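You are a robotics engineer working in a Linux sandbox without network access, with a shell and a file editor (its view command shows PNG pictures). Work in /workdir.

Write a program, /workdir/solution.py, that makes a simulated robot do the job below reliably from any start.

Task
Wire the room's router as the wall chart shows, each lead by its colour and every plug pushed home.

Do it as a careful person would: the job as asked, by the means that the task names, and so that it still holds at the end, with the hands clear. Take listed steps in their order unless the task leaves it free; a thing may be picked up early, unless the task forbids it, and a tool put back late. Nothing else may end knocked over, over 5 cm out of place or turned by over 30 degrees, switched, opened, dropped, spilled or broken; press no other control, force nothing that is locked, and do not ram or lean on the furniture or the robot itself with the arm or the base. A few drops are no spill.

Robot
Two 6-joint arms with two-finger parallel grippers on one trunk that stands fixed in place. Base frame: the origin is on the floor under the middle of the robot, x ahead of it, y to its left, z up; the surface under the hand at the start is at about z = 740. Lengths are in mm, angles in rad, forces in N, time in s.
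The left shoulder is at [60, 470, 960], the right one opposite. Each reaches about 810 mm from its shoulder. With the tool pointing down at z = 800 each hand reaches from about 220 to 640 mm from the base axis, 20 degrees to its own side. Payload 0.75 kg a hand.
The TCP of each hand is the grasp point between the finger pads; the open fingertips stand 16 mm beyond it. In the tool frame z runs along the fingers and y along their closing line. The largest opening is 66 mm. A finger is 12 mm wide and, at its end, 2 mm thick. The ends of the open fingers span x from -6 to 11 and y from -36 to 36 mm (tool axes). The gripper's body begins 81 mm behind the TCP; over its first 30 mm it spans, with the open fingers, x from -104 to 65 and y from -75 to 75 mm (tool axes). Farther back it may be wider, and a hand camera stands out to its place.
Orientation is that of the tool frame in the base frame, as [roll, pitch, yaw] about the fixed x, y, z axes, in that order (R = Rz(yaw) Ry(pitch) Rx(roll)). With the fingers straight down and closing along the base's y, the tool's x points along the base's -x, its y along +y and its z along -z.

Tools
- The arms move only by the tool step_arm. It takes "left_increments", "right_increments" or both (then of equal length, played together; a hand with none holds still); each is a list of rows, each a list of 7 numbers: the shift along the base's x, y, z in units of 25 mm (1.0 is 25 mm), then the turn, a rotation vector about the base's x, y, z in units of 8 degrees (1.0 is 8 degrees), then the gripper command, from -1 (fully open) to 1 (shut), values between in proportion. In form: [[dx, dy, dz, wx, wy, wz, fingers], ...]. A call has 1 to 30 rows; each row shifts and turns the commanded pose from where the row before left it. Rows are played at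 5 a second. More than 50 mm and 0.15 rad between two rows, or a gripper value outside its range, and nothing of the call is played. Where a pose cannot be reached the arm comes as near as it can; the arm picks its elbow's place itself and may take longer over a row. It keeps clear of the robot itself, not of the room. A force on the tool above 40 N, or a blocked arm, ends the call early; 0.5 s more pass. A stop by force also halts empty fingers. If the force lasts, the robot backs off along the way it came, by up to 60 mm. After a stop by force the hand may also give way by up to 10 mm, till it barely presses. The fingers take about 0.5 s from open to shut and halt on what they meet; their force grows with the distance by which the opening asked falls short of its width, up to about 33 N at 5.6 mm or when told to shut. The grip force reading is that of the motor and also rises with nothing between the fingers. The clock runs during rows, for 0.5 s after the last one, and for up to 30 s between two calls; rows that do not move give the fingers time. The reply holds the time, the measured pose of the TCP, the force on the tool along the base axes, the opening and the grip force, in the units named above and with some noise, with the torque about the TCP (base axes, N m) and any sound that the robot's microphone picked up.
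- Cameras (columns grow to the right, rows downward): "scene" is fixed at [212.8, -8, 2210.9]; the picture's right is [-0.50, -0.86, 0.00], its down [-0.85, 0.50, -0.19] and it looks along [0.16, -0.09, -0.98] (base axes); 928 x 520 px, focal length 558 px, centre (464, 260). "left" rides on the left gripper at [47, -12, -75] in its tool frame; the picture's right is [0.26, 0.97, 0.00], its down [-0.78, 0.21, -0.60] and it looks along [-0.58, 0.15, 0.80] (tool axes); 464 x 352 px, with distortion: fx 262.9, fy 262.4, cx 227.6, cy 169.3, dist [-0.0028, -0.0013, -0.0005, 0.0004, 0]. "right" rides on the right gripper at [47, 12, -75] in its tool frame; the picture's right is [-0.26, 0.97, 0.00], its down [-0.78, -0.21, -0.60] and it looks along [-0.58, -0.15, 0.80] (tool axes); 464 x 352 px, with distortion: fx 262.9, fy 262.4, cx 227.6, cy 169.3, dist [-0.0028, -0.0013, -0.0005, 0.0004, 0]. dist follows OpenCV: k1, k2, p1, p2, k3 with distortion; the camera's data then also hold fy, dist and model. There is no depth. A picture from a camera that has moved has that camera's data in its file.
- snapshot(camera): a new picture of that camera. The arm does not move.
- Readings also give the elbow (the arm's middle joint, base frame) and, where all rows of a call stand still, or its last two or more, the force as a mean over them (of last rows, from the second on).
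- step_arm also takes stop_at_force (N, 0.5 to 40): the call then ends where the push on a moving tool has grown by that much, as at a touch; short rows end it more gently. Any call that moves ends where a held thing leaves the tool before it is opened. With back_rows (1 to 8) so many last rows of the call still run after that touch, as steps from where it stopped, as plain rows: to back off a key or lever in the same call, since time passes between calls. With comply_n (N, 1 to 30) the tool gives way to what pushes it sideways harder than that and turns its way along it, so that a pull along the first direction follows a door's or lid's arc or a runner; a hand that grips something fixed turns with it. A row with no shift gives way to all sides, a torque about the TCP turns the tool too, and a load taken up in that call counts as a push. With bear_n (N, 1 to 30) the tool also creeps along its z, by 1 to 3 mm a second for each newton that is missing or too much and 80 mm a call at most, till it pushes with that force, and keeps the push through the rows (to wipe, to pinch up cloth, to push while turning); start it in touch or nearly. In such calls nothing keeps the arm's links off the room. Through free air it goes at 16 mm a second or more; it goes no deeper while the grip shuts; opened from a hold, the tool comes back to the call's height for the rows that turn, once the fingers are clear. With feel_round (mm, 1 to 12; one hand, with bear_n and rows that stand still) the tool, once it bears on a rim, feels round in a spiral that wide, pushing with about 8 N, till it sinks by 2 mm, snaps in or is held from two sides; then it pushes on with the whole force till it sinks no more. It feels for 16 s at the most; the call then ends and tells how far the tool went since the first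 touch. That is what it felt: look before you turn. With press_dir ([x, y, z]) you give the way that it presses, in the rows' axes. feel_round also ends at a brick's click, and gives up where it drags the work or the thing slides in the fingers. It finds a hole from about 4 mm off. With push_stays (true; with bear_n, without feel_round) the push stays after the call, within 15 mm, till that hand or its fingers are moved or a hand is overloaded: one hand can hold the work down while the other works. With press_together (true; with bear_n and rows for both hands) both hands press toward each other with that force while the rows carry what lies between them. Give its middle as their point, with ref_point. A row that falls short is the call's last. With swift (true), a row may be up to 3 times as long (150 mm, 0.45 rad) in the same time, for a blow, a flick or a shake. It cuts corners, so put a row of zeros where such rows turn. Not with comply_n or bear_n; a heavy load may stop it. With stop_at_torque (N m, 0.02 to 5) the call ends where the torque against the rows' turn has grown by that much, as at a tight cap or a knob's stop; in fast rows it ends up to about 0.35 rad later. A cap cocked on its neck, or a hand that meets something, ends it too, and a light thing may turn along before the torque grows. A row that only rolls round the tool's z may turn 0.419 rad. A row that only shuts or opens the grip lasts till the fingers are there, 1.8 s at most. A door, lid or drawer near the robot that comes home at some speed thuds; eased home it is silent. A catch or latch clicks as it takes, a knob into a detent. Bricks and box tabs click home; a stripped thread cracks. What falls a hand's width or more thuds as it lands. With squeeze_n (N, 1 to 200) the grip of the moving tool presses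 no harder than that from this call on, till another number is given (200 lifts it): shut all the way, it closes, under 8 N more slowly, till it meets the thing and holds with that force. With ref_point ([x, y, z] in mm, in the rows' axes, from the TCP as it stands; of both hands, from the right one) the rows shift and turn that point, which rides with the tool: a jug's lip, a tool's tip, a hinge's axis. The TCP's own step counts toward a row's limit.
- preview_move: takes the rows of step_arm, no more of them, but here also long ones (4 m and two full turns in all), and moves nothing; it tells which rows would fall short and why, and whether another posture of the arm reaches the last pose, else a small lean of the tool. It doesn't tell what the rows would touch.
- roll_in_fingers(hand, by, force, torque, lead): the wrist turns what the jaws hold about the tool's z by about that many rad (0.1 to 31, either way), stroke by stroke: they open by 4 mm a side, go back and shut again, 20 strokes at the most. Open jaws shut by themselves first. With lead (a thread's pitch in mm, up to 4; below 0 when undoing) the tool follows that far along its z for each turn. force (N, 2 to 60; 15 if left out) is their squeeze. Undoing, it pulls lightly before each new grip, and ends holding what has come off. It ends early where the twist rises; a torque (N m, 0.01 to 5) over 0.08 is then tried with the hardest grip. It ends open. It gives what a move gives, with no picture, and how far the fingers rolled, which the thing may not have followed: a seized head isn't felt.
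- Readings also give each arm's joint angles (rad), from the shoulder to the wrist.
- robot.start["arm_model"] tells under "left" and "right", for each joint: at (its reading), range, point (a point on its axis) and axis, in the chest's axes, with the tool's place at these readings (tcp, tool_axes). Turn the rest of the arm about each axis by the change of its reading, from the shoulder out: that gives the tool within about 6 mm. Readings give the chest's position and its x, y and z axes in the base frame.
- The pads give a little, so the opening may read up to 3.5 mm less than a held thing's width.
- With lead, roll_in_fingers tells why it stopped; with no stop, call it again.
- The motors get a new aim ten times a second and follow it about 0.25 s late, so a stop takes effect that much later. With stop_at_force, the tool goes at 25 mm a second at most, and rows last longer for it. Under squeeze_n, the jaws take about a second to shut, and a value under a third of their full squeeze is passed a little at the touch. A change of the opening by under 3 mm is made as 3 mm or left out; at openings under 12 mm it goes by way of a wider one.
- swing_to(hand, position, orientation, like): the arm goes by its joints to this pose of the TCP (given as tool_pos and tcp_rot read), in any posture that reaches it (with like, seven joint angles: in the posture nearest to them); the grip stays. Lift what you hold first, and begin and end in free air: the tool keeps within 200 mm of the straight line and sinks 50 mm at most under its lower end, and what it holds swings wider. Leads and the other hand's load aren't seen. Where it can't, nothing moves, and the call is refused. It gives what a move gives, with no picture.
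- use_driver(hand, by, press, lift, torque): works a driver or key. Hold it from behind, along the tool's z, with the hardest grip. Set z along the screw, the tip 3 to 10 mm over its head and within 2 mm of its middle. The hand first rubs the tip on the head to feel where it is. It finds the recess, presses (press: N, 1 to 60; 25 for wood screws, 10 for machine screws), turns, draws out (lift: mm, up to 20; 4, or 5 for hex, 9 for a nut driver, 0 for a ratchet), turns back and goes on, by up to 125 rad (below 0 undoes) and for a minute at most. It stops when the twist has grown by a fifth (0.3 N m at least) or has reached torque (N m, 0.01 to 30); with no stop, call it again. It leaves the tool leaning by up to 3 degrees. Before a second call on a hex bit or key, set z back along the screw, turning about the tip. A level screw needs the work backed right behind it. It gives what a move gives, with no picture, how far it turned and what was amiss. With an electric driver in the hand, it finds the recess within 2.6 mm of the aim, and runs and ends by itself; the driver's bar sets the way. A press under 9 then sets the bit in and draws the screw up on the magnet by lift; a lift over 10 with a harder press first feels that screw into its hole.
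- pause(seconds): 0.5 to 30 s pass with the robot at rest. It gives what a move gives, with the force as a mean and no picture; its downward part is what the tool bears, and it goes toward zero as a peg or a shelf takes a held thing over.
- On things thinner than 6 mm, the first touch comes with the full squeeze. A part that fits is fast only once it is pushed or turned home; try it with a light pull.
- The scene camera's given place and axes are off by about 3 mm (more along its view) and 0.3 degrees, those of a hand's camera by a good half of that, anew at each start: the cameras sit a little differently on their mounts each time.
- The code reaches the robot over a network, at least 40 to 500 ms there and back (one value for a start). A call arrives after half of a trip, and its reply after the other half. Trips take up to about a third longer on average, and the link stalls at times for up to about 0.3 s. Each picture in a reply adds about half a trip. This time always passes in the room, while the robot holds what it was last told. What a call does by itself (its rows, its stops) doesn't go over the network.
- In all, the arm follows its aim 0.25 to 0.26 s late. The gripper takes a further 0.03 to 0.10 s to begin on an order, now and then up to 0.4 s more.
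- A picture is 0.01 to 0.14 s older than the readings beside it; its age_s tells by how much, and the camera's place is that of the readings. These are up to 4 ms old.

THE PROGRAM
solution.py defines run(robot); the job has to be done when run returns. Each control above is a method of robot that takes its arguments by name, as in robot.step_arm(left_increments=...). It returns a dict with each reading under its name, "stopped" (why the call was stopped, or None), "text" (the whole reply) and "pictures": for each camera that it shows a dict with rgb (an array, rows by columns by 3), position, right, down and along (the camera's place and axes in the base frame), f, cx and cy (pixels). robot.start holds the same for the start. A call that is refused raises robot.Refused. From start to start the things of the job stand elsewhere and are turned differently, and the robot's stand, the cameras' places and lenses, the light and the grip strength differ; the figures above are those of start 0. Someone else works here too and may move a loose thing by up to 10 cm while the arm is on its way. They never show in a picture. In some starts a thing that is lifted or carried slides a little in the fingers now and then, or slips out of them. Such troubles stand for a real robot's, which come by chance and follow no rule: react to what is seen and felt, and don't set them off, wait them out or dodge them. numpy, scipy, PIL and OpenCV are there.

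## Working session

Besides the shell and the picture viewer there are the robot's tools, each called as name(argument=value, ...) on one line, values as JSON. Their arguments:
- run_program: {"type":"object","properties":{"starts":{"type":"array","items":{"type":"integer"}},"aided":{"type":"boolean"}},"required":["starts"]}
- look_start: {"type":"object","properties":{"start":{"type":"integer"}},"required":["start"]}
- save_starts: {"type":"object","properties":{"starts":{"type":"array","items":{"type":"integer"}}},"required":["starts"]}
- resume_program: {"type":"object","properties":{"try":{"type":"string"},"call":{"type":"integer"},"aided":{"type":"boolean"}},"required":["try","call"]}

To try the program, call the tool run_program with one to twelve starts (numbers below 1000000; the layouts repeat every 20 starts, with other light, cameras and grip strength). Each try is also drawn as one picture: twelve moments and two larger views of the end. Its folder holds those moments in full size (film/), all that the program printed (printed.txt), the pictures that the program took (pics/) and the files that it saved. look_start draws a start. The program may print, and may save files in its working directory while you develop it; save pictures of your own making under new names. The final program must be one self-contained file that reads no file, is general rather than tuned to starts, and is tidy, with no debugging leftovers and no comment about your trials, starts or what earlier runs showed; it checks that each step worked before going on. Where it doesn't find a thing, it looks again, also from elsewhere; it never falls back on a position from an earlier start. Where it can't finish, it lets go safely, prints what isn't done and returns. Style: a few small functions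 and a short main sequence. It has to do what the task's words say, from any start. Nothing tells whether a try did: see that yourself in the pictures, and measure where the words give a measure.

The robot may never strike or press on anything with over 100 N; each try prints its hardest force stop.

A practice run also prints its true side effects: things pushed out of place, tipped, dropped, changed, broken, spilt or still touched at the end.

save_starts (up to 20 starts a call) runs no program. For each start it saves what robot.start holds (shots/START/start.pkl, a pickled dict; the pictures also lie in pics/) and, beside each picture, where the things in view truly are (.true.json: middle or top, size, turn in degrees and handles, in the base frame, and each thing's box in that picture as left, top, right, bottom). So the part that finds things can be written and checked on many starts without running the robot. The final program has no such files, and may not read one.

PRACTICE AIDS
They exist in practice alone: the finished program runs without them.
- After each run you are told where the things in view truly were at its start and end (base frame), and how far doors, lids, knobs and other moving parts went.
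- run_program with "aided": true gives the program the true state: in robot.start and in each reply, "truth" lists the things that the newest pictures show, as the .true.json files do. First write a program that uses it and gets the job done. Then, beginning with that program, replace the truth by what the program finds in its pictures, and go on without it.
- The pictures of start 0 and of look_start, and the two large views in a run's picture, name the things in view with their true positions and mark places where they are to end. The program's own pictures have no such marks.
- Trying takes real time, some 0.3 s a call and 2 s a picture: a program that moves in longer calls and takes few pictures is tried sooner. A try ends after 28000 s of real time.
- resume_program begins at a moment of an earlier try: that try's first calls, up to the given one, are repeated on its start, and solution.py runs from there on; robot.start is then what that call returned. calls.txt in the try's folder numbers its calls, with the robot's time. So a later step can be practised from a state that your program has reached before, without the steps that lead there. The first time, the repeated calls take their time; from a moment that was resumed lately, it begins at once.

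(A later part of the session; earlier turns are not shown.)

run_program(starts=[3,15], aided=true)

```text
start 3: the program ran to its end; ended at 1080 s after 716 calls; force stops 1, the hardest at 40 N; side effects: none; picture: runs/012_start3/film.png
truly, at the start (base frame, mm): blue lead middle [297.0, -202.0, 743.0]; blue plug middle [429.0, -162.0, 747.0], turned -99.0 degrees; blue plug middle [410.0, -280.0, 747.0], turned -99.0 degrees; black lead middle [264.0, -23.0, 743.0]; black plug middle [378.0, 52.0, 747.0], turned -83.0 degrees; black plug middle [392.0, -67.0, 747.0], turned -83.0 degrees; green lead middle [355.0, 359.0, 743.0]; green plug middle [492.0, 354.0, 747.0], turned -118.0 degrees; green plug middle [436.0, 248.0, 747.0], turned -118.0 degrees; yellow lead middle [300.0, -422.0, 743.0]; yellow plug middle [403.0, -331.0, 747.0], turned -75.0 degrees; yellow plug middle [435.0, -447.0, 747.0], turned -75.0 degrees
truly, at the end (base frame, mm): blue lead middle [398.0, 149.0, 752.0]; blue plug middle [512.0, 280.0, 768.0], turned -90.0 degrees; blue plug middle [505.0, 19.0, 766.0], turned -91.0 degrees; black lead middle [393.0, 57.0, 751.0]; black plug middle [510.0, 150.0, 768.0], turned -90.0 degrees; black plug middle [509.0, -37.0, 767.0], turned -90.0 degrees; green lead middle [392.0, -189.0, 753.0]; green plug middle [512.0, -93.0, 768.0], turned -90.0 degrees; green plug middle [511.0, -280.0, 768.0], turned -90.0 degrees; yellow lead middle [405.0, -286.0, 752.0]; yellow plug middle [511.0, -149.0, 768.0], turned -90.0 degrees; yellow plug middle [511.0, -425.0, 768.0], turned -90.0 degrees
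snaps 8 pokes 20 plans 16 prints 1 exc 0 calls 716

start 15: the program ran to its end; ended at 1029 s after 646 calls; force stops 0; side effects: none; picture: runs/012_start15/film.png
truly, at the start (base frame, mm): blue lead middle [341.0, -184.0, 743.0]; blue plug middle [472.0, -142.0, 747.0], turned -98.0 degrees; blue plug middle [455.0, -260.0, 747.0], turned -98.0 degrees; black lead middle [301.0, 38.0, 743.0]; black plug middle [415.0, 113.0, 747.0], turned -83.0 degrees; black plug middle [430.0, -6.0, 747.0], turned -83.0 degrees; green lead middle [265.0, 272.0, 743.0]; green plug middle [393.0, 320.0, 747.0], turned -95.0 degrees; green plug middle [383.0, 201.0, 747.0], turned -95.0 degrees; yellow lead middle [290.0, -448.0, 743.0]; yellow plug middle [389.0, -353.0, 747.0], turned -72.0 degrees; yellow plug middle [426.0, -468.0, 747.0], turned -72.0 degrees
truly, at the end (base frame, mm): blue lead middle [402.0, 148.0, 754.0]; blue plug middle [512.0, 280.0, 768.0], turned -90.0 degrees; blue plug middle [511.0, 19.0, 768.0], turned -90.0 degrees; black lead middle [393.0, 57.0, 752.0]; black plug middle [510.0, 150.0, 768.0], turned -90.0 degrees; black plug middle [510.0, -37.0, 768.0], turned -90.0 degrees; green lead middle [392.0, -189.0, 752.0]; green plug middle [511.0, -93.0, 768.0], turned -90.0 degrees; green plug middle [511.0, -280.0, 768.0], turned -90.0 degrees; yellow lead middle [405.0, -287.0, 752.0]; yellow plug middle [511.0, -149.0, 768.0], turned -90.0 degrees; yellow plug middle [511.0, -425.0, 768.0], turned -90.0 degrees
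snaps 8 pokes 16 plans 15 prints 0 exc 0 calls 646
```

```bash
cd /workdir; ls src dev runs; wc -l src/*
```

```text
dev:
build.sh
cal.pkl
cal2.pkl
common.py
f1.py
f2.py
f3.py
fing.py
fing2.py
fing3.py
h1.py
held.py
lay.py
lib0.py
mont.py
obs.pkl
p1_old.py
rl.py
servo.py
servo2.py
servo3.py
sol.py
sol_old.py
src_v1
t1.py
t2.py
t3.py
t4.py
t5.py
t6.py
t7.py
t8.py
top.npy
v1.py
v2.py
v3.py
v4.py
v5.py
v6.py
v7.py
v8.py

runs:
002_start0
003_start0
004_start0
005_start0
005_start12
005_start4
006_start0
007_start0
008_start0
009_start0
010_start0
010_start12
010_start16
010_start4
010_start7
010_start9
011_start0
012_start15
012_start3

src:
p1.py
p2.py
p3.py
p5.py
p6.py
p7.py
z_dev.py
  319 src/p1.py
  133 src/p2.py
   98 src/p3.py
  188 src/p5.py
   95 src/p6.py
  195 src/p7.py
   36 src/z_dev.py
 1064 total
```

```bash
cd /workdir; cat src/p1.py src/p2.py
```

```text
"""Wires the router as the wall chart shows.

Places are in the table frame unless said otherwise: the origin lies on the table under the middle of the
router's front, x runs into the devices, y to the left and z up. Lengths are in mm.
"""
from collections import namedtuple

import cv2
import numpy as np
from scipy.optimize import least_squares
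from scipy.spatial.transform import Rotation

SIDE = {"left": 1, "right": -1}
X, Y, Z = np.eye(3)

# ---------------------------------------------------------------- the devices

Device = namedtuple("Device", "y width depth lettering")  # lettering: 1 light on dark, -1 dark on light
Socket = namedtuple("Socket", "device word y")
Label = namedtuple("Label", "socket centre up size")

DEVICES = {"data outlet": Device(345, 70, 70, -1), "power supply": Device(215, 70, 110, 1),
           "router": Device(0, 240, 130, -1), "access point": Device(-215, 72, 100, -1),
           "TV receiver": Device(-360, 100, 120, 1)}
SOCKETS = [Socket("data outlet", "NET", 345), Socket("power supply", "DC", 215), Socket("router", "NET", 84),
           Socket("router", "DC", 28), Socket("router", "AP", -28), Socket("router", "TV", -84),
           Socket("access point", "AP", -215), Socket("TV receiver", "TV", -360)]
DEVICE_HEIGHT, SOCKET_HEIGHT = 62.4, 28.0
FRONT_LABELS = [Label(s, np.array([0, s.y, 51.6]), Z, 8.9) for s in SOCKETS]
TOP_LABELS = [Label(s, np.array([14.2, s.y, DEVICE_HEIGHT]), X, 11.0) for s in SOCKETS]

# Letter: (advance, outlines as x, y, x, y, ...) in hundredths of the letter's height.
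GLYPHS = {
    "N": (105, [[71, 0, 28, 77, 28, 0, 10, 0, 10, 100, 34, 100, 77, 22, 77, 100, 95, 100, 95, 0]]),
    "E": (97, [[10, 0, 10, 100, 88, 100, 88, 84, 31, 84, 31, 59, 84, 59, 84, 43, 31, 43, 31, 16, 91, 16, 91, 0]]),
    "T": (89, [[55, 84, 55, 0, 34, 0, 34, 84, 2, 84, 2, 100, 87, 100, 87, 84]]),
    "D": (105, [[10, 0, 10, 100, 55, 100, 85, 87, 99, 51, 88, 17, 58, 0],
                [31, 16, 31, 84, 55, 83, 72, 72, 78, 51, 71, 27, 52, 16]]),
    "C": (105, [[56, 15, 73, 20, 83, 34, 101, 27, 84, 6, 56, -1, 19, 12, 6, 50, 19, 88, 56, 101, 84, 94, 100, 74,
                 81, 69, 72, 81, 56, 85, 34, 76, 27, 50, 35, 24]]),
    "A": (105, [[80, 0, 72, 26, 33, 26, 25, 0, 4, 0, 40, 100, 65, 100, 101, 0], [52, 85, 38, 41, 67, 41]]),
    "P": (97, [[10, 0, 10, 100, 60, 100, 82, 92, 92, 68, 82, 44, 58, 35, 31, 35, 31, 0],
               [31, 51, 31, 84, 58, 83, 71, 68, 60, 52]]),
    "V": (97, [[59, 0, 38, 0, 1, 100, 23, 100, 49, 17, 74, 100, 96, 100]]),
}

# ---------------------------------------------------------------- arm geometry

UPPER_ARM, FOREARM, HAND = 305.94, 300.0, 200.0
FLANGE_TO_TOOL = np.array([[0, 0, 1.0], [0, 1, 0], [-1, 0, 0]])
# Outline of the open finger at +y as its camera sees it, in the tool frame: inner edge, tip, outer edge.
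FINGER = np.array([[-14.0, 33, -52], [-3.5, 33, 17], [6.8, 33, 16.5], [6.8, 34.5, 16.5], [18, 61, -44]])


def turn(axis, angle):
    """Rotation matrix about the x, y or z axis (0, 1, 2)."""
    i, j = (axis + 1) % 3, (axis + 2) % 3
    m = np.eye(3)
    m[i, i] = m[j, j] = np.cos(angle)
    m[j, i], m[i, j] = np.sin(angle), -np.sin(angle)
    return m


def tool_axes(heading, tilt):
    """Fingers down, leaning by tilt towards the heading and closing across it (degrees)."""
    return turn(2, np.radians(heading)) @ turn(1, -np.radians(tilt)) @ np.diag([-1.0, 1, -1])


def shoulder(hand):
    return np.array([60.0, 470 * SIDE[hand], 960])


def forward(hand, joints):
    """Place and axes of the tool in the base frame, and a point and direction of each joint's axis."""
    place, axes, hinges = shoulder(hand), np.eye(3), []
    for angle, axis, length in zip(joints, (2, 1, 1, 0, 1, 0), (0, UPPER_ARM, FOREARM, 0, 0, HAND)):
        hinges.append((place, axes[:, axis]))
        axes = axes @ turn(axis, angle)
        place = place + length * axes[:, 0]
    return place, axes @ FLANGE_TO_TOOL, hinges


def inverse(hand, place, axes):
    """Joint angles, elbow up, for a pose in the base frame; the arm is stretched out if it is too far."""
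    wrist = place - HAND * axes[:, 2] - shoulder(hand)
    span = np.linalg.norm(wrist)
    waist, rise = np.arctan2(wrist[1], wrist[0]), np.arcsin(wrist[2] / span)
    upper = rise + np.arccos(min(1, (UPPER_ARM ** 2 + span ** 2 - FOREARM ** 2) / (2 * UPPER_ARM * span)))
    fore = rise - np.arccos(min(1, (FOREARM ** 2 + span ** 2 - UPPER_ARM ** 2) / (2 * FOREARM * span)))
    rest = (turn(2, waist) @ turn(1, -fore)).T @ axes @ FLANGE_TO_TOOL.T
    return np.r_[waist, -upper, upper - fore, Rotation.from_matrix(rest).as_euler("XYX")]


def read_pose(reply, hand):
    return np.array(reply[hand + "_tool_pos"], float), Rotation.from_euler("xyz", reply[hand + "_tcp_rot"]).as_matrix()


def camera_pose(picture):
    return np.array(picture["position"], float), np.array([picture[k] for k in ("right", "down", "along")], float).T


# ---------------------------------------------------------------- calibration

class Calibration:
    """Where the table frame lies for one arm, and how far its joint readings and its camera's mount are off."""
    EXPECTED = np.r_[525, 0, 740, np.zeros(12)]
    SPREAD = np.r_[12, 300, 3, np.radians([1.2, 0.6, 0.7, 1.7, 1.7, 3]), 2, 2, 2, np.radians([0.25, 0.25, 0.25])]

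    def __init__(self, hand, start):
        self.hand = hand
        self.values = self.EXPECTED.copy()
        self.origin, self.offsets, self.mount_shift, self.mount_turn = np.split(self.values, [3, 9, 12])
        self.sightings = {}  # for each viewpoint: the view, points in the table frame, their pixels
        self.fingertips = None  # a view, points in the tool frame, their pixels
        self.white = np.full(3, 180.0)  # the table's colour in this camera
        place, axes = read_pose(start, hand)
        eye, eye_axes = camera_pose(start["pictures"][hand])
        self.mount = axes.T @ (eye - place), axes.T @ eye_axes

    def tool(self, joints):
        """True pose of the tool at these joint readings."""
        place, axes, _ = forward(self.hand, joints + self.offsets)
        return place - self.origin, axes

    def joints(self, place, axes):
        """Joint readings at which the tool truly has this pose."""
        return inverse(self.hand, place + self.origin, axes) - self.offsets

    def eye(self):
        """True pose of the camera in the tool frame."""
        return self.mount[0] + self.mount_shift, cv2.Rodrigues(self.mount_turn)[0] @ self.mount[1]

    def add(self, view, points, found):
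        """Takes in that these points appear at the found places; a newer view from nearby replaces an older one."""
        cell = tuple(np.round(forward(self.hand, view.joints)[0] / 60))
        self.sightings[cell] = view, np.array(points), view.project(found)
        self.fit()

    def fit(self):
        def misfit(scaled):
            self.values[:] = self.EXPECTED + scaled * self.SPREAD
            tip_view, tips, tip_pixels = self.fingertips
            seen = [view.project(points) - pixels for view, points, pixels in self.sightings.values()]
            seen = np.concatenate(seen + [tip_view.project_held(tips) - tip_pixels]).ravel() / 0.4
            return np.r_[seen / (1 + seen ** 2 / 4) ** 0.25, scaled]

        misfit(least_squares(misfit, (self.values - self.EXPECTED) / self.SPREAD, method="lm", ftol=1e-4).x)


class View:
    """A picture of a hand's camera, placed by the calibration as it now stands."""

    def __init__(self, calibration, picture):
        self.calibration = calibration
        self.rgb = np.asarray(picture["rgb"], np.float32)
        self.grey = self.rgb.mean(axis=2)
        self.focal = np.array([picture["f"], picture.get("fy", picture["f"])])
        self.centre = np.array([picture["cx"], picture["cy"]])
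        self.dist = np.array(picture.get("dist", np.zeros(5)), float)
        eye, eye_axes = camera_pose(picture)
        mount, mount_axes = calibration.mount
        axes = eye_axes @ mount_axes.T
        self.joints = inverse(calibration.hand, eye - axes @ mount, axes)

    def pose(self):
        place, axes = self.calibration.tool(self.joints)
        eye, eye_axes = self.calibration.eye()
        return place + axes @ eye, axes @ eye_axes

    def pixels(self, points, place, axes):
        rays = (np.asarray(points, float) - place) @ axes
        flat = np.clip(rays[..., :2] / np.maximum(rays[..., 2:], 1), -2, 2)
        square = (flat ** 2).sum(axis=-1, keepdims=True)
        k1, k2, p1, p2, k3 = self.dist
        tangent = np.array([p2, p1])
        radial = 1 + square * (k1 + square * (k2 + square * k3)) + 2 * (flat * tangent).sum(axis=-1, keepdims=True)
        return self.centre + self.focal * (flat * radial + square * tangent)

    def project(self, points):
        return self.pixels(points, *self.pose())

    def project_held(self, points):
        """Pixels of points given in the tool frame."""
        return self.pixels(points, *self.calibration.eye())

    def fingers(self):
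        return [self.project_held(FINGER * [1, side, 1]) for side in (1, -1)]

    def clear(self):
        """1 where the picture is not hidden by the open fingers."""
        hidden = np.zeros(self.grey.shape, np.uint8)
        for outline in self.fingers():
            ends = [outline[tip] + 4 * (outline[end] - outline[tip]) for end, tip in ((-1, -2), (0, 1))]
            cv2.fillPoly(hidden, [np.round(np.vstack([outline, ends])).astype(np.int32)], 1)
        return 1.0 - cv2.dilate(hidden, np.ones((9, 9))).astype(np.float32)

    def sample(self, image, points):
        return cv2.remap(image, self.project(points).astype(np.float32), None, cv2.INTER_LINEAR)


def grid(centre, across, down, half_width, half_height, step):
    """Points of a plane as rows and columns of a picture."""
    columns, rows = (np.arange(-round(half / step), round(half / step) + 1) * step for half in (half_width, half_height))
    return centre + columns[None, :, None] * across + rows[:, None, None] * down


def draw(outlines, shape):
    """Filled outlines (pixels) with soft edges."""
    fine = np.zeros((shape[0] * 8, shape[1] * 8), np.uint8)
    cv2.fillPoly(fine, [np.round(np.asarray(o) * 8 + 3.5).astype(np.int32) for o in outlines], 255)
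    return cv2.resize(fine, shape[::-1], interpolation=cv2.INTER_AREA).astype(np.float32) / 255


def peak(scores):
    """Best score and its place (column, row) from the map's middle, between the pixels; 0 if it is on the rim."""
    row, column = np.unravel_index(scores.argmax(), scores.shape)
    place = np.array([column, row]) - (np.array(scores.shape[::-1]) - 1) / 2
    if not (0 < row < scores.shape[0] - 1 and 0 < column < scores.shape[1] - 1):
        return 0.0, place
    for i, (a, b, c) in enumerate((scores[row, column - 1:column + 2], scores[row - 1:row + 2, column])):
        place[i] += (a - c) / (2 * (a - 2 * b + c) - 1e-9)
    return float(scores[row, column]), place


def sight_fingertips(views):
    """Adds both fingertips, which stay dark in all pictures of one hand, to the calibration."""
    view = views[0]
    brightest = np.max([v.grey for v in views], axis=0)
    pixels = []
    for outline in view.fingers():
        tip = outline[1:3].mean(axis=0)
        column, row = np.round(tip).astype(int)
        patch = brightest[row - 40:row + 41, column - 40:column + 41]
        dark, light = np.percentile(patch, [10, 60])
        shape = cv2.GaussianBlur(draw([outline - [column - 22, row - 22]], (45, 45)), (0, 0), 0.8)
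        shade = np.clip((light - patch) / (light - dark), 0.2, 0.8).astype(np.float32)
        score, shift = peak(cv2.matchTemplate(shade, shape, cv2.TM_CCOEFF_NORMED))
        if score < 0.85:
            return False
        pixels.append(tip + shift)
    tips = FINGER[1:3].mean(axis=0) * np.array([[1, 1, 1], [1, -1, 1]])
    view.calibration.fingertips = view, tips, np.array(pixels)
    view.calibration.fit()
    return True


def word_picture(word, height):
    """The word, so many pixels high, in the middle of a narrow margin."""
    outlines, pen = [], 0
    for letter in word:
        advance, shapes = GLYPHS[letter]
        outlines += [np.reshape(shape, (-1, 2)) + [pen, 0] for shape in shapes]
        pen += advance
    half = np.round(np.array([pen / 2 + 15, 75]) * height / 100).astype(int)
    return draw([(o - [pen / 2, 50]) * [1, -1] * height / 100 + half for o in outlines], tuple(2 * half[::-1] + 1))


def word_scores(view, points, label, step):
    """How well the label's word matches at each place of a plane, whatever shadows fall on it."""
    patch = np.log(view.sample(view.grey, points) + 8) * DEVICES[label.socket.device].lettering
    stroke = 2 * round(0.22 * label.size / step) + 1
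    ink = cv2.morphologyEx(patch, cv2.MORPH_TOPHAT, np.ones((stroke, stroke)))
    blur = 0.8 / np.maximum(label_scale(view, label), 0.3) / step
    word = cv2.GaussianBlur(word_picture(label.socket.word, label.size / step), (0, 0), blur[0], sigmaY=blur[1])
    return cv2.matchTemplate(ink, word, cv2.TM_CCOEFF_NORMED)


def label_scale(view, label):
    """Pixels to the mm, across and up the label."""
    middle, *beside = view.project(label.centre + np.array([0 * Y, Y, label.up]))
    return np.linalg.norm(beside - middle, axis=1)


def find_label(view, label, reach):
    """Where on its face the label appears, if it does within reach of its place."""
    step = 0.4
    points = grid(label.centre, -Y, -label.up, reach + label.size * 1.7, reach + label.size * 0.8, step)
    score, shift = peak(word_scores(view, points, label, step))
    return label.centre - step * (shift[0] * Y + shift[1] * label.up) if score > 0.7 else None


def sight_labels(view):
    """Adds the labels that are in plain sight to the calibration, and tells how many they were."""
    clear, seen = view.clear(), []
    for label in FRONT_LABELS + TOP_LABELS:
        face = grid(label.centre, Y, label.up, label.size * 0.55 * len(label.socket.word), label.size * 0.6, 2)
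        if label_scale(view, label).min() * label.size > 5 and view.sample(clear, face).min() > 0.99:
            found = find_label(view, label, 12)
            if found is not None:
                seen.append((label.centre, found))
    if seen:
        view.calibration.add(view, *zip(*seen))
    return len(seen)


def find_row(view):
    """Seeks the row of labels on the devices' tops, wherever it stands to the side, and fits the calibration."""
    step, best = 1.0, (0, [])
    for skew in np.radians([-6, -3, 0, 3, 6]):
        across, down = -turn(2, skew)[:, 1], -turn(2, skew)[:, 0]
        pivot = np.array([TOP_LABELS[0].centre[0], view.pose()[0][1], DEVICE_HEIGHT])
        maps = []
        for label in TOP_LABELS:
            centre = pivot - across * (label.centre[1] - pivot[1])
            points = grid(centre, across, down, 380, 70, step)
            scores = word_scores(view, points, label._replace(centre=pivot), step)
            top, left = (np.array(points.shape[:2]) - scores.shape) // 2
            scores = np.pad(scores, ((top, top), (left, left))) * (view.sample(view.clear(), points) > 0.99)
            maps.append((label, points, scores))
        votes = sum(np.maximum(cv2.dilate(scores, np.ones((7, 15))) - 0.5, 0) for _, _, scores in maps)
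        row, column = np.unravel_index(votes.argmax(), votes.shape)
        if votes.max() > best[0]:
            near = np.s_[max(row - 3, 0):row + 4, max(column - 7, 0):column + 8]
            best = votes.max(), [(label.centre, points[near].reshape(-1, 3)[scores[near].argmax()])
                                 for label, points, scores in maps if scores[near].max() > 0.62]
    if len(best[1]) < 3:
        return False
    view.calibration.add(view, *zip(*best[1]))
    return True
# ---------------------------------------------------------------- finding plugs

Plug = namedtuple("Plug", "colour place heading score")  # place: the middle of its body; heading: of its nose, degrees
Shape = namedtuple("Shape", "half_length width nose")

COLOURS = ("blue", "green", "yellow", "black")
LYING_HEIGHT = 7.0
TABLE_FRONT, TABLE_LEFT, TABLE_RIGHT = -290, 455, -440


def shape_of(colour):
    return Shape(15, 14, 10) if colour == "black" else Shape(14, 16, 14)


def box(low, high):
    return np.array(np.meshgrid(*zip(low, high))).reshape(3, -1).T


def cone(*rings):
    """Points round the x axis, for each (x, radius)."""
    angles = np.linspace(0, 2 * np.pi, 12, endpoint=False)
    return np.array([[x, radius * np.cos(a), radius * np.sin(a)] for x, radius in rings for a in angles])


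def plug_solids(colour):
    """Body, sleeve and the start of the cable; then the nose and more cable, which may look like anything."""
    half, width, nose = shape_of(colour)
    body = cone((-half, 6.9), (half, 6.9)) if colour == "black" else box((-half, -7.8, -6.8), (half, 7.8, 6.8))
    return ([body, cone((-half, 4), (-half - 11, 2.6)), cone((-half - 11, 2), (-half - 22, 2))],
            [cone((half + 2.5, 3), (half + nose, 3)), cone((-half - 22, 4), (-half - 30, 4))])


def device_solids(margin):
    return [box((-margin, d.y - d.width / 2 - margin, 0), (d.depth, d.y + d.width / 2 + margin, DEVICE_HEIGHT))
            for d in DEVICES.values()]


def table_pixels(view, also_hidden=()):
    """1 where neither fingers nor devices nor the given solids stand before the table."""
    hidden = np.zeros(view.grey.shape, np.uint8)
    for solid in [*device_solids(1), *also_hidden]:
        cv2.fillConvexPoly(hidden, cv2.convexHull(np.round(view.project(solid)).astype(np.int32)), 1)
    return view.clear() * (1 - hidden)


def balance_white(view):
    spots = grid(np.array([-140, 0, 0]), Y, X, 430, 130, 8)
    table = view.sample(view.rgb, spots)[view.sample(table_pixels(view), spots) > 0.99]
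    if len(table) > 100:
        view.calibration.white = np.median(table, axis=0)


def colour_maps(view):
    """For each colour of lead, how much each pixel looks like it; a plug stands out from the table by about 1."""
    red, green, blue = np.log(cv2.GaussianBlur(view.rgb, (0, 0), 0.6) / view.calibration.white + 0.05).transpose(2, 0, 1)
    tints = {"blue": (blue - red - 0.25) / 0.5, "green": (green - np.maximum(red, blue) - 0.1) / 0.3,
             "yellow": (np.minimum(red, green + 0.15) - blue - 0.35) / 0.5}
    maps = {colour: np.clip(tint, 0, 1).astype(np.float32) for colour, tint in tints.items()}
    maps["black"] = (np.max([red, green, blue], axis=0) / -1.3).astype(np.float32)
    return maps


def evidence(view, also_hidden=()):
    """For each colour its map, and the pixels that count: those that nothing hides, not even another lead."""
    maps, seen = colour_maps(view), table_pixels(view, also_hidden)
    others = {colour: np.max([maps[c] for c in COLOURS if c not in (colour, "black")], axis=0) for colour in COLOURS}
    return {colour: (maps[colour], seen * (others[colour] < 0.5)) for colour in COLOURS}


def slopes(image):
    smooth = cv2.GaussianBlur(image, (0, 0), 0.8)
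    return np.dstack([cv2.Sobel(smooth, cv2.CV_32F, 1, 0, scale=0.125), cv2.Sobel(smooth, cv2.CV_32F, 0, 1, scale=0.125)])


def plug_edges(colour, place, heading, eye, step):
    """The edges of a plug as seen from the eye, on the level plane through its place."""
    half = round(52 / step)
    drawn = []
    for solids in plug_solids(colour):
        layers = []
        for solid in solids:
            rays = place + solid @ turn(2, np.radians(heading)).T - eye
            flat = eye + rays * (place[2] - eye[2]) / rays[:, 2:] - place
            layers.append(draw([cv2.convexHull((half - flat[:, 1::-1] / step).astype(np.float32))], (2 * half + 1,) * 2))
        drawn.append(np.max(layers, axis=0))
    edges = slopes(drawn[0]) * (1 - drawn[1] * (1 - drawn[0]))[..., None]
    return edges / np.linalg.norm(edges, axis=2).sum()


def fit_plug(view, colour, maps, place, headings, step, reach):
    """The plug that fits best within reach of a place, at one of the headings; its score is the share of edges seen."""
    eye = view.pose()[0]
    tint, seen = (view.sample(m, grid(place, -Y, -X, 52 + reach, 52 + reach, step)) for m in maps)
    edges = slopes(tint)
    edges *= seen[..., None] / np.hypot(np.linalg.norm(edges, axis=2, keepdims=True), 0.06)
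    plugs = []
    for heading in headings:
        score, shift = peak(cv2.matchTemplate(edges, plug_edges(colour, place, heading, eye, step), cv2.TM_CCORR))
        plugs.append(Plug(colour, place - step * np.r_[shift[::-1], 0], (heading + 180) % 360 - 180, score))
    return max(plugs, key=lambda plug: plug.score)


def find_plugs(view, colours, also_hidden=()):
    """The plugs of these colours that lie on the table in plain sight."""
    spots = grid(np.array([-125, (TABLE_LEFT + TABLE_RIGHT) / 2, LYING_HEIGHT]), -Y, -X,
                 (TABLE_LEFT - TABLE_RIGHT) / 2, 165, 2)
    maps, plugs = evidence(view, also_hidden), []
    for colour in colours:
        tint, seen = (view.sample(m, spots) for m in maps[colour])
        bulk = cv2.blur(cv2.morphologyEx(tint * seen, cv2.MORPH_TOPHAT, np.ones((15, 15))) * seen, (6, 6))
        for _ in range(10):
            row, column = np.unravel_index(bulk.argmax(), bulk.shape)
            if bulk[row, column] < 0.45:
                break
            cv2.circle(bulk, (int(column), int(row)), 9, 0, -1)
            rough = fit_plug(view, colour, maps[colour], spots[row, column], np.arange(-180, 180, 12), 1.6, 18)
            if rough.score > 0.4:
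                headings = rough.heading + np.add.outer([0, 180], np.arange(-8, 9, 2)).ravel()
                plugs.append(fit_plug(view, colour, maps[colour], rough.place, headings, 0.8, 6))
    return distinct([plug for plug in plugs if plug.score > 0.5])


def distinct(plugs):
    """The best sighting of each plug, best first."""
    kept = []
    for plug in sorted(plugs, key=lambda p: -p.score):
        if not any(k.colour == plug.colour and distance(k.place, plug.place) < 20 for k in kept):
            kept.append(plug)
    return kept


def distance(a, b):
    return float(np.linalg.norm(np.subtract(a, b)[:2]))
```

```bash
cd /workdir; cat src/p3.py src/p5.py
```

```text
# ---------------------------------------------------------------- moving

OPEN, NARROW = 66.0, 28.0


class Setback(Exception):
    """A step did not work out; the table is looked over anew."""


class Arm:
    """One arm. Its joints are soft and stick, so the command has to lead the readings."""
    SLACK = np.array([0.0015, 0.0155, 0.009, 0.002, 0.003, 0.001])  # rad that a moving joint trails its command
    STIFFNESS = np.array([78, 350, 300, 62, 150, 12]) * 1000  # N mm / rad

    def __init__(self, robot, hand):
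        self.robot, self.hand = robot, hand
        self.calibration = Calibration(hand, robot.start)
        self.joints = inverse(hand, *read_pose(robot.start, hand))
        self.lead = np.zeros(6)
        self.opening = self.width = OPEN
        self.force = np.zeros(3)
        self.sounds = []

    def pose(self):
        return self.calibration.tool(self.joints)

    def held(self, point):
        """Where a point of the tool frame is."""
        place, axes = self.pose()
        return place + axes @ point

    def reaches(self, place, axes):
        """Whether the pose can be had with the elbow and the wrist well bent."""
        _, _, elbow, roll, wrist, spin = self.calibration.joints(place, axes)
        return 0.42 < elbow < 2.45 and 0.33 < wrist < 2.0 and abs(roll) < 1.9 and abs(spin) < 2.7

    def send(self, change, pace=30, rest=1):
        """Changes the commanded joint angles, the tool going straight and at most so many mm a row."""
        aim = self.joints + self.lead
        (here, axes, _), (there, new_axes, _) = forward(self.hand, aim), forward(self.hand, aim + change)
        whole = np.r_[(there - here) / 25, Rotation.from_matrix(new_axes @ axes.T).as_rotvec(degrees=True) / 8]
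        count = 1 + int(np.pi / 2 * max(np.linalg.norm(whole[:3]) * 25 / pace, np.linalg.norm(whole[3:]) / 0.9))
        shares = [*np.diff(-np.cos(np.linspace(0, np.pi, count + 1))) / 2, *[0] * rest]
        rows = [[*(whole * share).tolist(), 1 - 2 * self.opening / OPEN] for share in shares]
        self.lead = self.lead + change
        for first in range(0, len(rows), 30):
            self.take(self.robot.step_arm(**{self.hand + "_increments": rows[first:first + 30]}))

    def take(self, reply):
        joints = inverse(self.hand, *read_pose(reply, self.hand))
        self.lead, self.joints = self.lead - (joints - self.joints), joints
        self.width, self.force = reply[self.hand + "_width"], np.array(reply[self.hand + "_ft_force"])
        self.sounds += [line for line in reply["text"].splitlines() if line.startswith("heard")]
        if reply["stopped"]:
            self.lead = np.zeros(6)
            raise Setback(f"the {self.hand} arm was stopped: {reply['stopped']}")

    def step_to(self, place, axes, pace=30):
        """One go at a pose, with each joint's slack taken up; none is turned back for a trifle."""
        way = self.calibration.joints(place, axes) - self.joints
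        idle = (way * self.lead < 0) & (abs(way) < self.SLACK / 8)
        self.send(np.where(idle, 0, way + np.sign(way) * self.SLACK - self.lead), pace)

    def move(self, place, axes, pace=30, within=8.0):
        """Goes to a pose in free air."""
        for _ in range(3):
            self.step_to(place, axes, pace)
            self.lead = np.clip(self.lead, -self.SLACK, self.SLACK)
            if np.linalg.norm(self.pose()[0] - place) < within:
                break

    def press(self, point, line, axes, force):
        """Presses a held point along x with about this force, keeping it on the line; returns the x that it gets to."""
        place, now, hinges = forward(self.hand, self.joints + self.calibration.offsets)
        motion = np.array([np.r_[np.cross(axis, place + now @ point - pivot), axis] for pivot, axis in hinges]).T
        slack = np.sign(np.linalg.solve(motion, np.eye(6)[0])) * self.SLACK
        way = self.calibration.joints(np.r_[self.held(point)[0], line[1:]] - axes @ point, axes) - self.joints
        self.send(way + slack + force * motion[0] / self.STIFFNESS - self.lead, pace=8, rest=0)
        LOG("   push", force, self.held(point) - line, self.force)
        return self.held(point)[0]

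    def relax(self):
        """Takes the command back to where the arm is, so that it no longer presses."""
        self.send(-self.lead, pace=10)

    def grip(self, opening):
        self.opening = opening
        self.send(np.zeros(6), rest=4)

    def picture(self):
        return View(self.calibration, self.robot.snapshot(camera=self.hand)["pictures"][self.hand])

    def look(self):
        """A picture with the fingers open, which also refines the calibration."""
        view = self.picture()
        sight_labels(view)
        balance_white(view)
        return view
# ---------------------------------------------------------------- handling a plug

PAD = np.array([1.5, 0, 16.5])  # the middle of the fingers' ends, in the tool frame
WATCHED = np.array([-22, 0, 90])  # where a thing shows well between the open fingers, in the tool frame
AERIALS = box((78, -245, 0), (220, -185, 145))
CARRY_HEIGHT = 70


class Grasp:
    """A way to hold a plug from above and behind: by a place along it (from its body's middle) and at a tilt."""

    def __init__(self, arm, plug, along, tilt):
        self.arm, self.plug, self.along, self.tilt = arm, plug, along, tilt
        self.colour, self.shape = plug.colour, shape_of(plug.colour)
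        self.level = tool_axes(0, tilt)
        ends = 2.0 + 5.5 * abs(np.sin(np.radians(tilt)))  # their height over the table
        self.body = PAD - self.level.T @ [along, 0, ends - LYING_HEIGHT]  # the body's middle in the tool frame

    def pose(self, place, heading=0):
        """The tool's pose when the plug is at this place."""
        axes = tool_axes(heading, self.tilt)
        return place - axes @ self.body, axes

    def watch_pose(self):
        axes = tool_axes(self.plug.heading, self.tilt)
        return self.plug.place - axes @ WATCHED, axes

    def nose(self):
        return self.body + self.level.T @ X * (self.shape.half_length + self.shape.nose)

    def can_hold_at(self, place, heading=0):
        pose = self.pose(place, heading)
        return self.arm.reaches(*pose) and clears_devices(*pose, NARROW)

    def can_take(self):
        return (self.can_hold_at(self.plug.place, self.plug.heading)
                and self.arm.reaches(*self.watch_pose()) and clears_devices(*self.watch_pose(), OPEN))

    def check(self):
        by_body = self.along > -self.shape.half_length
        if not (-3.5 < self.arm.width - self.shape.width < 1 if by_body else 1 < self.arm.width < 10):
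            raise Setback(f"the fingers are {self.arm.width} mm apart, so the {self.colour} plug is not between them")


def clears_devices(place, axes, opening):
    """Whether the fingers and the gripper's body keep off the devices."""
    slices = [(16.5 - h, -4 - 0.16 * h, 7 + 0.25 * h, opening / 2 + 2 + 0.45 * h) for h in range(0, 51, 10)]
    slices += [(z, -22, 30, opening / 2 + 50) for z in (-42, -60)] + [(z, -104, 65, 75) for z in (-81, -111)]
    hand = np.array([[x, share * side, z] for z, *xs, side in slices for x in xs for share in np.linspace(-1, 1, 7)])
    points = place + hand @ axes.T
    return not any(((points > solid.min(axis=0)) & (points < solid.max(axis=0) + 4 * Z)).all(axis=1).any()
                   for solid in [*device_solids(3), AERIALS])


def come_down(grasp, place, heading):
    """Lowers the hand in ever shorter steps, so that it lands gently and where it should."""
    place, axes = grasp.pose(place, heading)
    slope = Z - 0.3 * turn(2, np.radians(heading))[:, 0]
    for height, within in ((26, 7), (12, 4), (4, 4), (0, 4)):
        grasp.arm.move(place + height * slope, axes, pace=4 + height / 2, within=within)
        LOG("   down", height, axes.T @ (grasp.arm.pose()[0] - place - height * slope), grasp.arm.force)


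def pick(grasp, hidden):
    """Looks at the plug once more from nearby and takes it."""
    arm, plug = grasp.arm, grasp.plug
    arm.move(*grasp.watch_pose())
    view = arm.look()
    headings = plug.heading + np.arange(-12, 13, 1.5)
    near = fit_plug(view, plug.colour, evidence(view, hidden)[plug.colour], plug.place, headings, 0.6, 12)
    LOG("watch", near.place - plug.place, near.heading - plug.heading, round(near.score, 2), round(plug.score, 2))
    if near.score < 0.55 * plug.score:
        raise Setback(f"the {plug.colour} plug is no longer where it was")
    arm.opening = NARROW
    come_down(grasp, near.place, near.heading)
    arm.grip(0)
    grasp.check()
    place, axes = arm.pose()
    grasp.body = axes.T @ (near.place - place) * [1, 0, 1]
    LOG("took", arm.width, grasp.body)


def carry(grasp, spot, heading=0):
    """Takes the held plug over the other leads to above a spot."""
    here, axes = grasp.arm.pose()
    lifted = np.array([min(here[0] - 10, -50), here[1], grasp.pose(LYING_HEIGHT * Z)[0][2] + CARRY_HEIGHT])
    grasp.arm.move(lifted, axes, pace=20, within=15)
    grasp.arm.move(*grasp.pose(np.r_[spot[:2], LYING_HEIGHT + CARRY_HEIGHT], heading), pace=20, within=15)


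def let_go(arm):
    """Opens the fingers and draws them off what they held."""
    arm.grip(max(arm.opening, NARROW))
    place, axes = arm.pose()
    arm.move(place + 30 * Z - 10 * axes[:, 2], axes, pace=15, within=15)
    arm.opening = OPEN
    arm.move(place + 70 * Z - 30 * axes[:, 2], axes, within=15)


def settle(grasp, spot):
    """Lets the held plug lie down flat on a bare spot of the table, between the fingers, and grips it anew."""
    arm = grasp.arm
    grasp.body = Grasp(arm, grasp.plug, grasp.along, grasp.tilt).body
    arm.move(*grasp.pose(spot + 26 * Z), pace=10)
    come_down(grasp, spot, 0)
    arm.grip(grasp.shape.width + 4)
    arm.move(*grasp.pose(spot), pace=4)
    arm.grip(0)
    grasp.check()
    place, axes = arm.pose()
    grasp.body = axes.T @ (np.r_[arm.held(grasp.body)[:2], LYING_HEIGHT] - place) * [1, 0, 1]
    arm.move(*grasp.pose(spot + 26 * Z), pace=10)


def line_up(grasp, socket):
    """Holds the plug before the socket and sees exactly where both are; returns the socket's mouth."""
    arm, label = grasp.arm, FRONT_LABELS[SOCKETS.index(socket)]
    mouth = np.array([0, socket.y, SOCKET_HEIGHT])
    for gap in (30, 18):
        arm.move(mouth + gap * (0.15 * Z - X) - grasp.level @ grasp.nose(), grasp.level, pace=gap / 2, within=5)
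    view = arm.picture()
    tint = colour_maps(view)[grasp.colour]
    plug = fit_plug(view, grasp.colour, (tint, np.ones_like(tint)), arm.held(grasp.body), [0], 0.4, 14)
    found = find_label(view, label, 4)
    LOG("held", plug.place - arm.held(grasp.body), round(plug.score, 2), "label", None if found is None else found - label.centre)
    if plug.score < 0.4:
        raise Setback(f"the {grasp.colour} plug does not sit well between the fingers")
    grasp.body = grasp.body + arm.pose()[1].T @ (plug.place - arm.held(grasp.body))
    return mouth if found is None else mouth + found - label.centre


def likeliest(misses, expected):
    """The offset (y, z) at which the socket most likely takes the nose, after it missed at these."""
    offsets = np.stack(np.meshgrid(*[np.arange(-6, 6.1, 0.25)] * 2, indexing="ij"), axis=-1)
    odds = (1 + (((offsets - expected) / [0.8, 1.4]) ** 2).sum(axis=-1) / 4) ** -3.0
    for miss in misses:
        odds *= np.where(abs(offsets - miss).max(axis=-1) < 0.9, 0.1, 1)
    return offsets.reshape(-1, 2)[cv2.GaussianBlur(odds, (0, 0), 3).argmax()]


def poke(grasp, aim):
    """Brings the nose up to the device in short steps and presses lightly; returns where it met it and got to."""
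    arm, nose = grasp.arm, grasp.nose()
    for gap in (11, 6):
        arm.move(aim + gap * (0.15 * Z - X) - grasp.level @ nose, grasp.level, pace=4, within=np.inf)
    met = arm.held(nose)
    for _ in range(8):
        before = arm.held(nose)
        arm.step_to(np.r_[before[0] + 2.2, aim[1:]] - grasp.level @ nose, grasp.level, pace=6)
        place = arm.held(nose)
        LOG("   creep", place - aim, arm.force)
        met = place if place[0] < 2 else met
        if place[0] > 2 or (place[0] > -4 and place[0] - before[0] < 0.8):
            break
    return met, [arm.press(nose, met, grasp.level, force) for force in (3, 6)][-1]


def push_home(grasp, line):
    """Pushes straight on, harder step by step, and tells whether the plug has snapped in all the way."""
    arm, heard, home = grasp.arm, len(grasp.arm.sounds), False
    for force in (9, 12, 15, 18, 20, 22, 24, 26, 28):
        was_home = home
        depth = arm.press(grasp.nose(), line, grasp.level, force)
        home = any("snap" in sound for sound in arm.sounds[heard:]) and depth > grasp.shape.nose - 3
        if was_home or -arm.force[0] > 34:
            break
    LOG("pushed", force, arm.held(grasp.nose()) - line, arm.force, arm.sounds[heard:])
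    return home


def insert(grasp, socket):
    """Feels for the socket's opening with the held plug; tells whether the plug has gone home."""
    arm, mouth = grasp.arm, line_up(grasp, socket)
    misses, front = [], 1.0
    for _ in range(6):
        # A nose that meets the front later than it should is nearer to the camera than it seemed, and so higher.
        aim = mouth + np.r_[0, likeliest(misses, [0, 0.6 * (1.0 - front)])]
        met, depth = poke(grasp, aim)
        LOG("poke", aim - mouth, met - mouth, "depth", depth.round(1))
        home = depth > front + 1.8 and push_home(grasp, met)
        arm.relax()
        if home:
            return True
        front = min(front, depth) if misses else depth
        misses.append((met - mouth)[1:])
        arm.move(aim + 18 * (0.15 * Z - X) - grasp.level @ grasp.nose(), grasp.level, pace=8)
        grasp.check()
    return False
```

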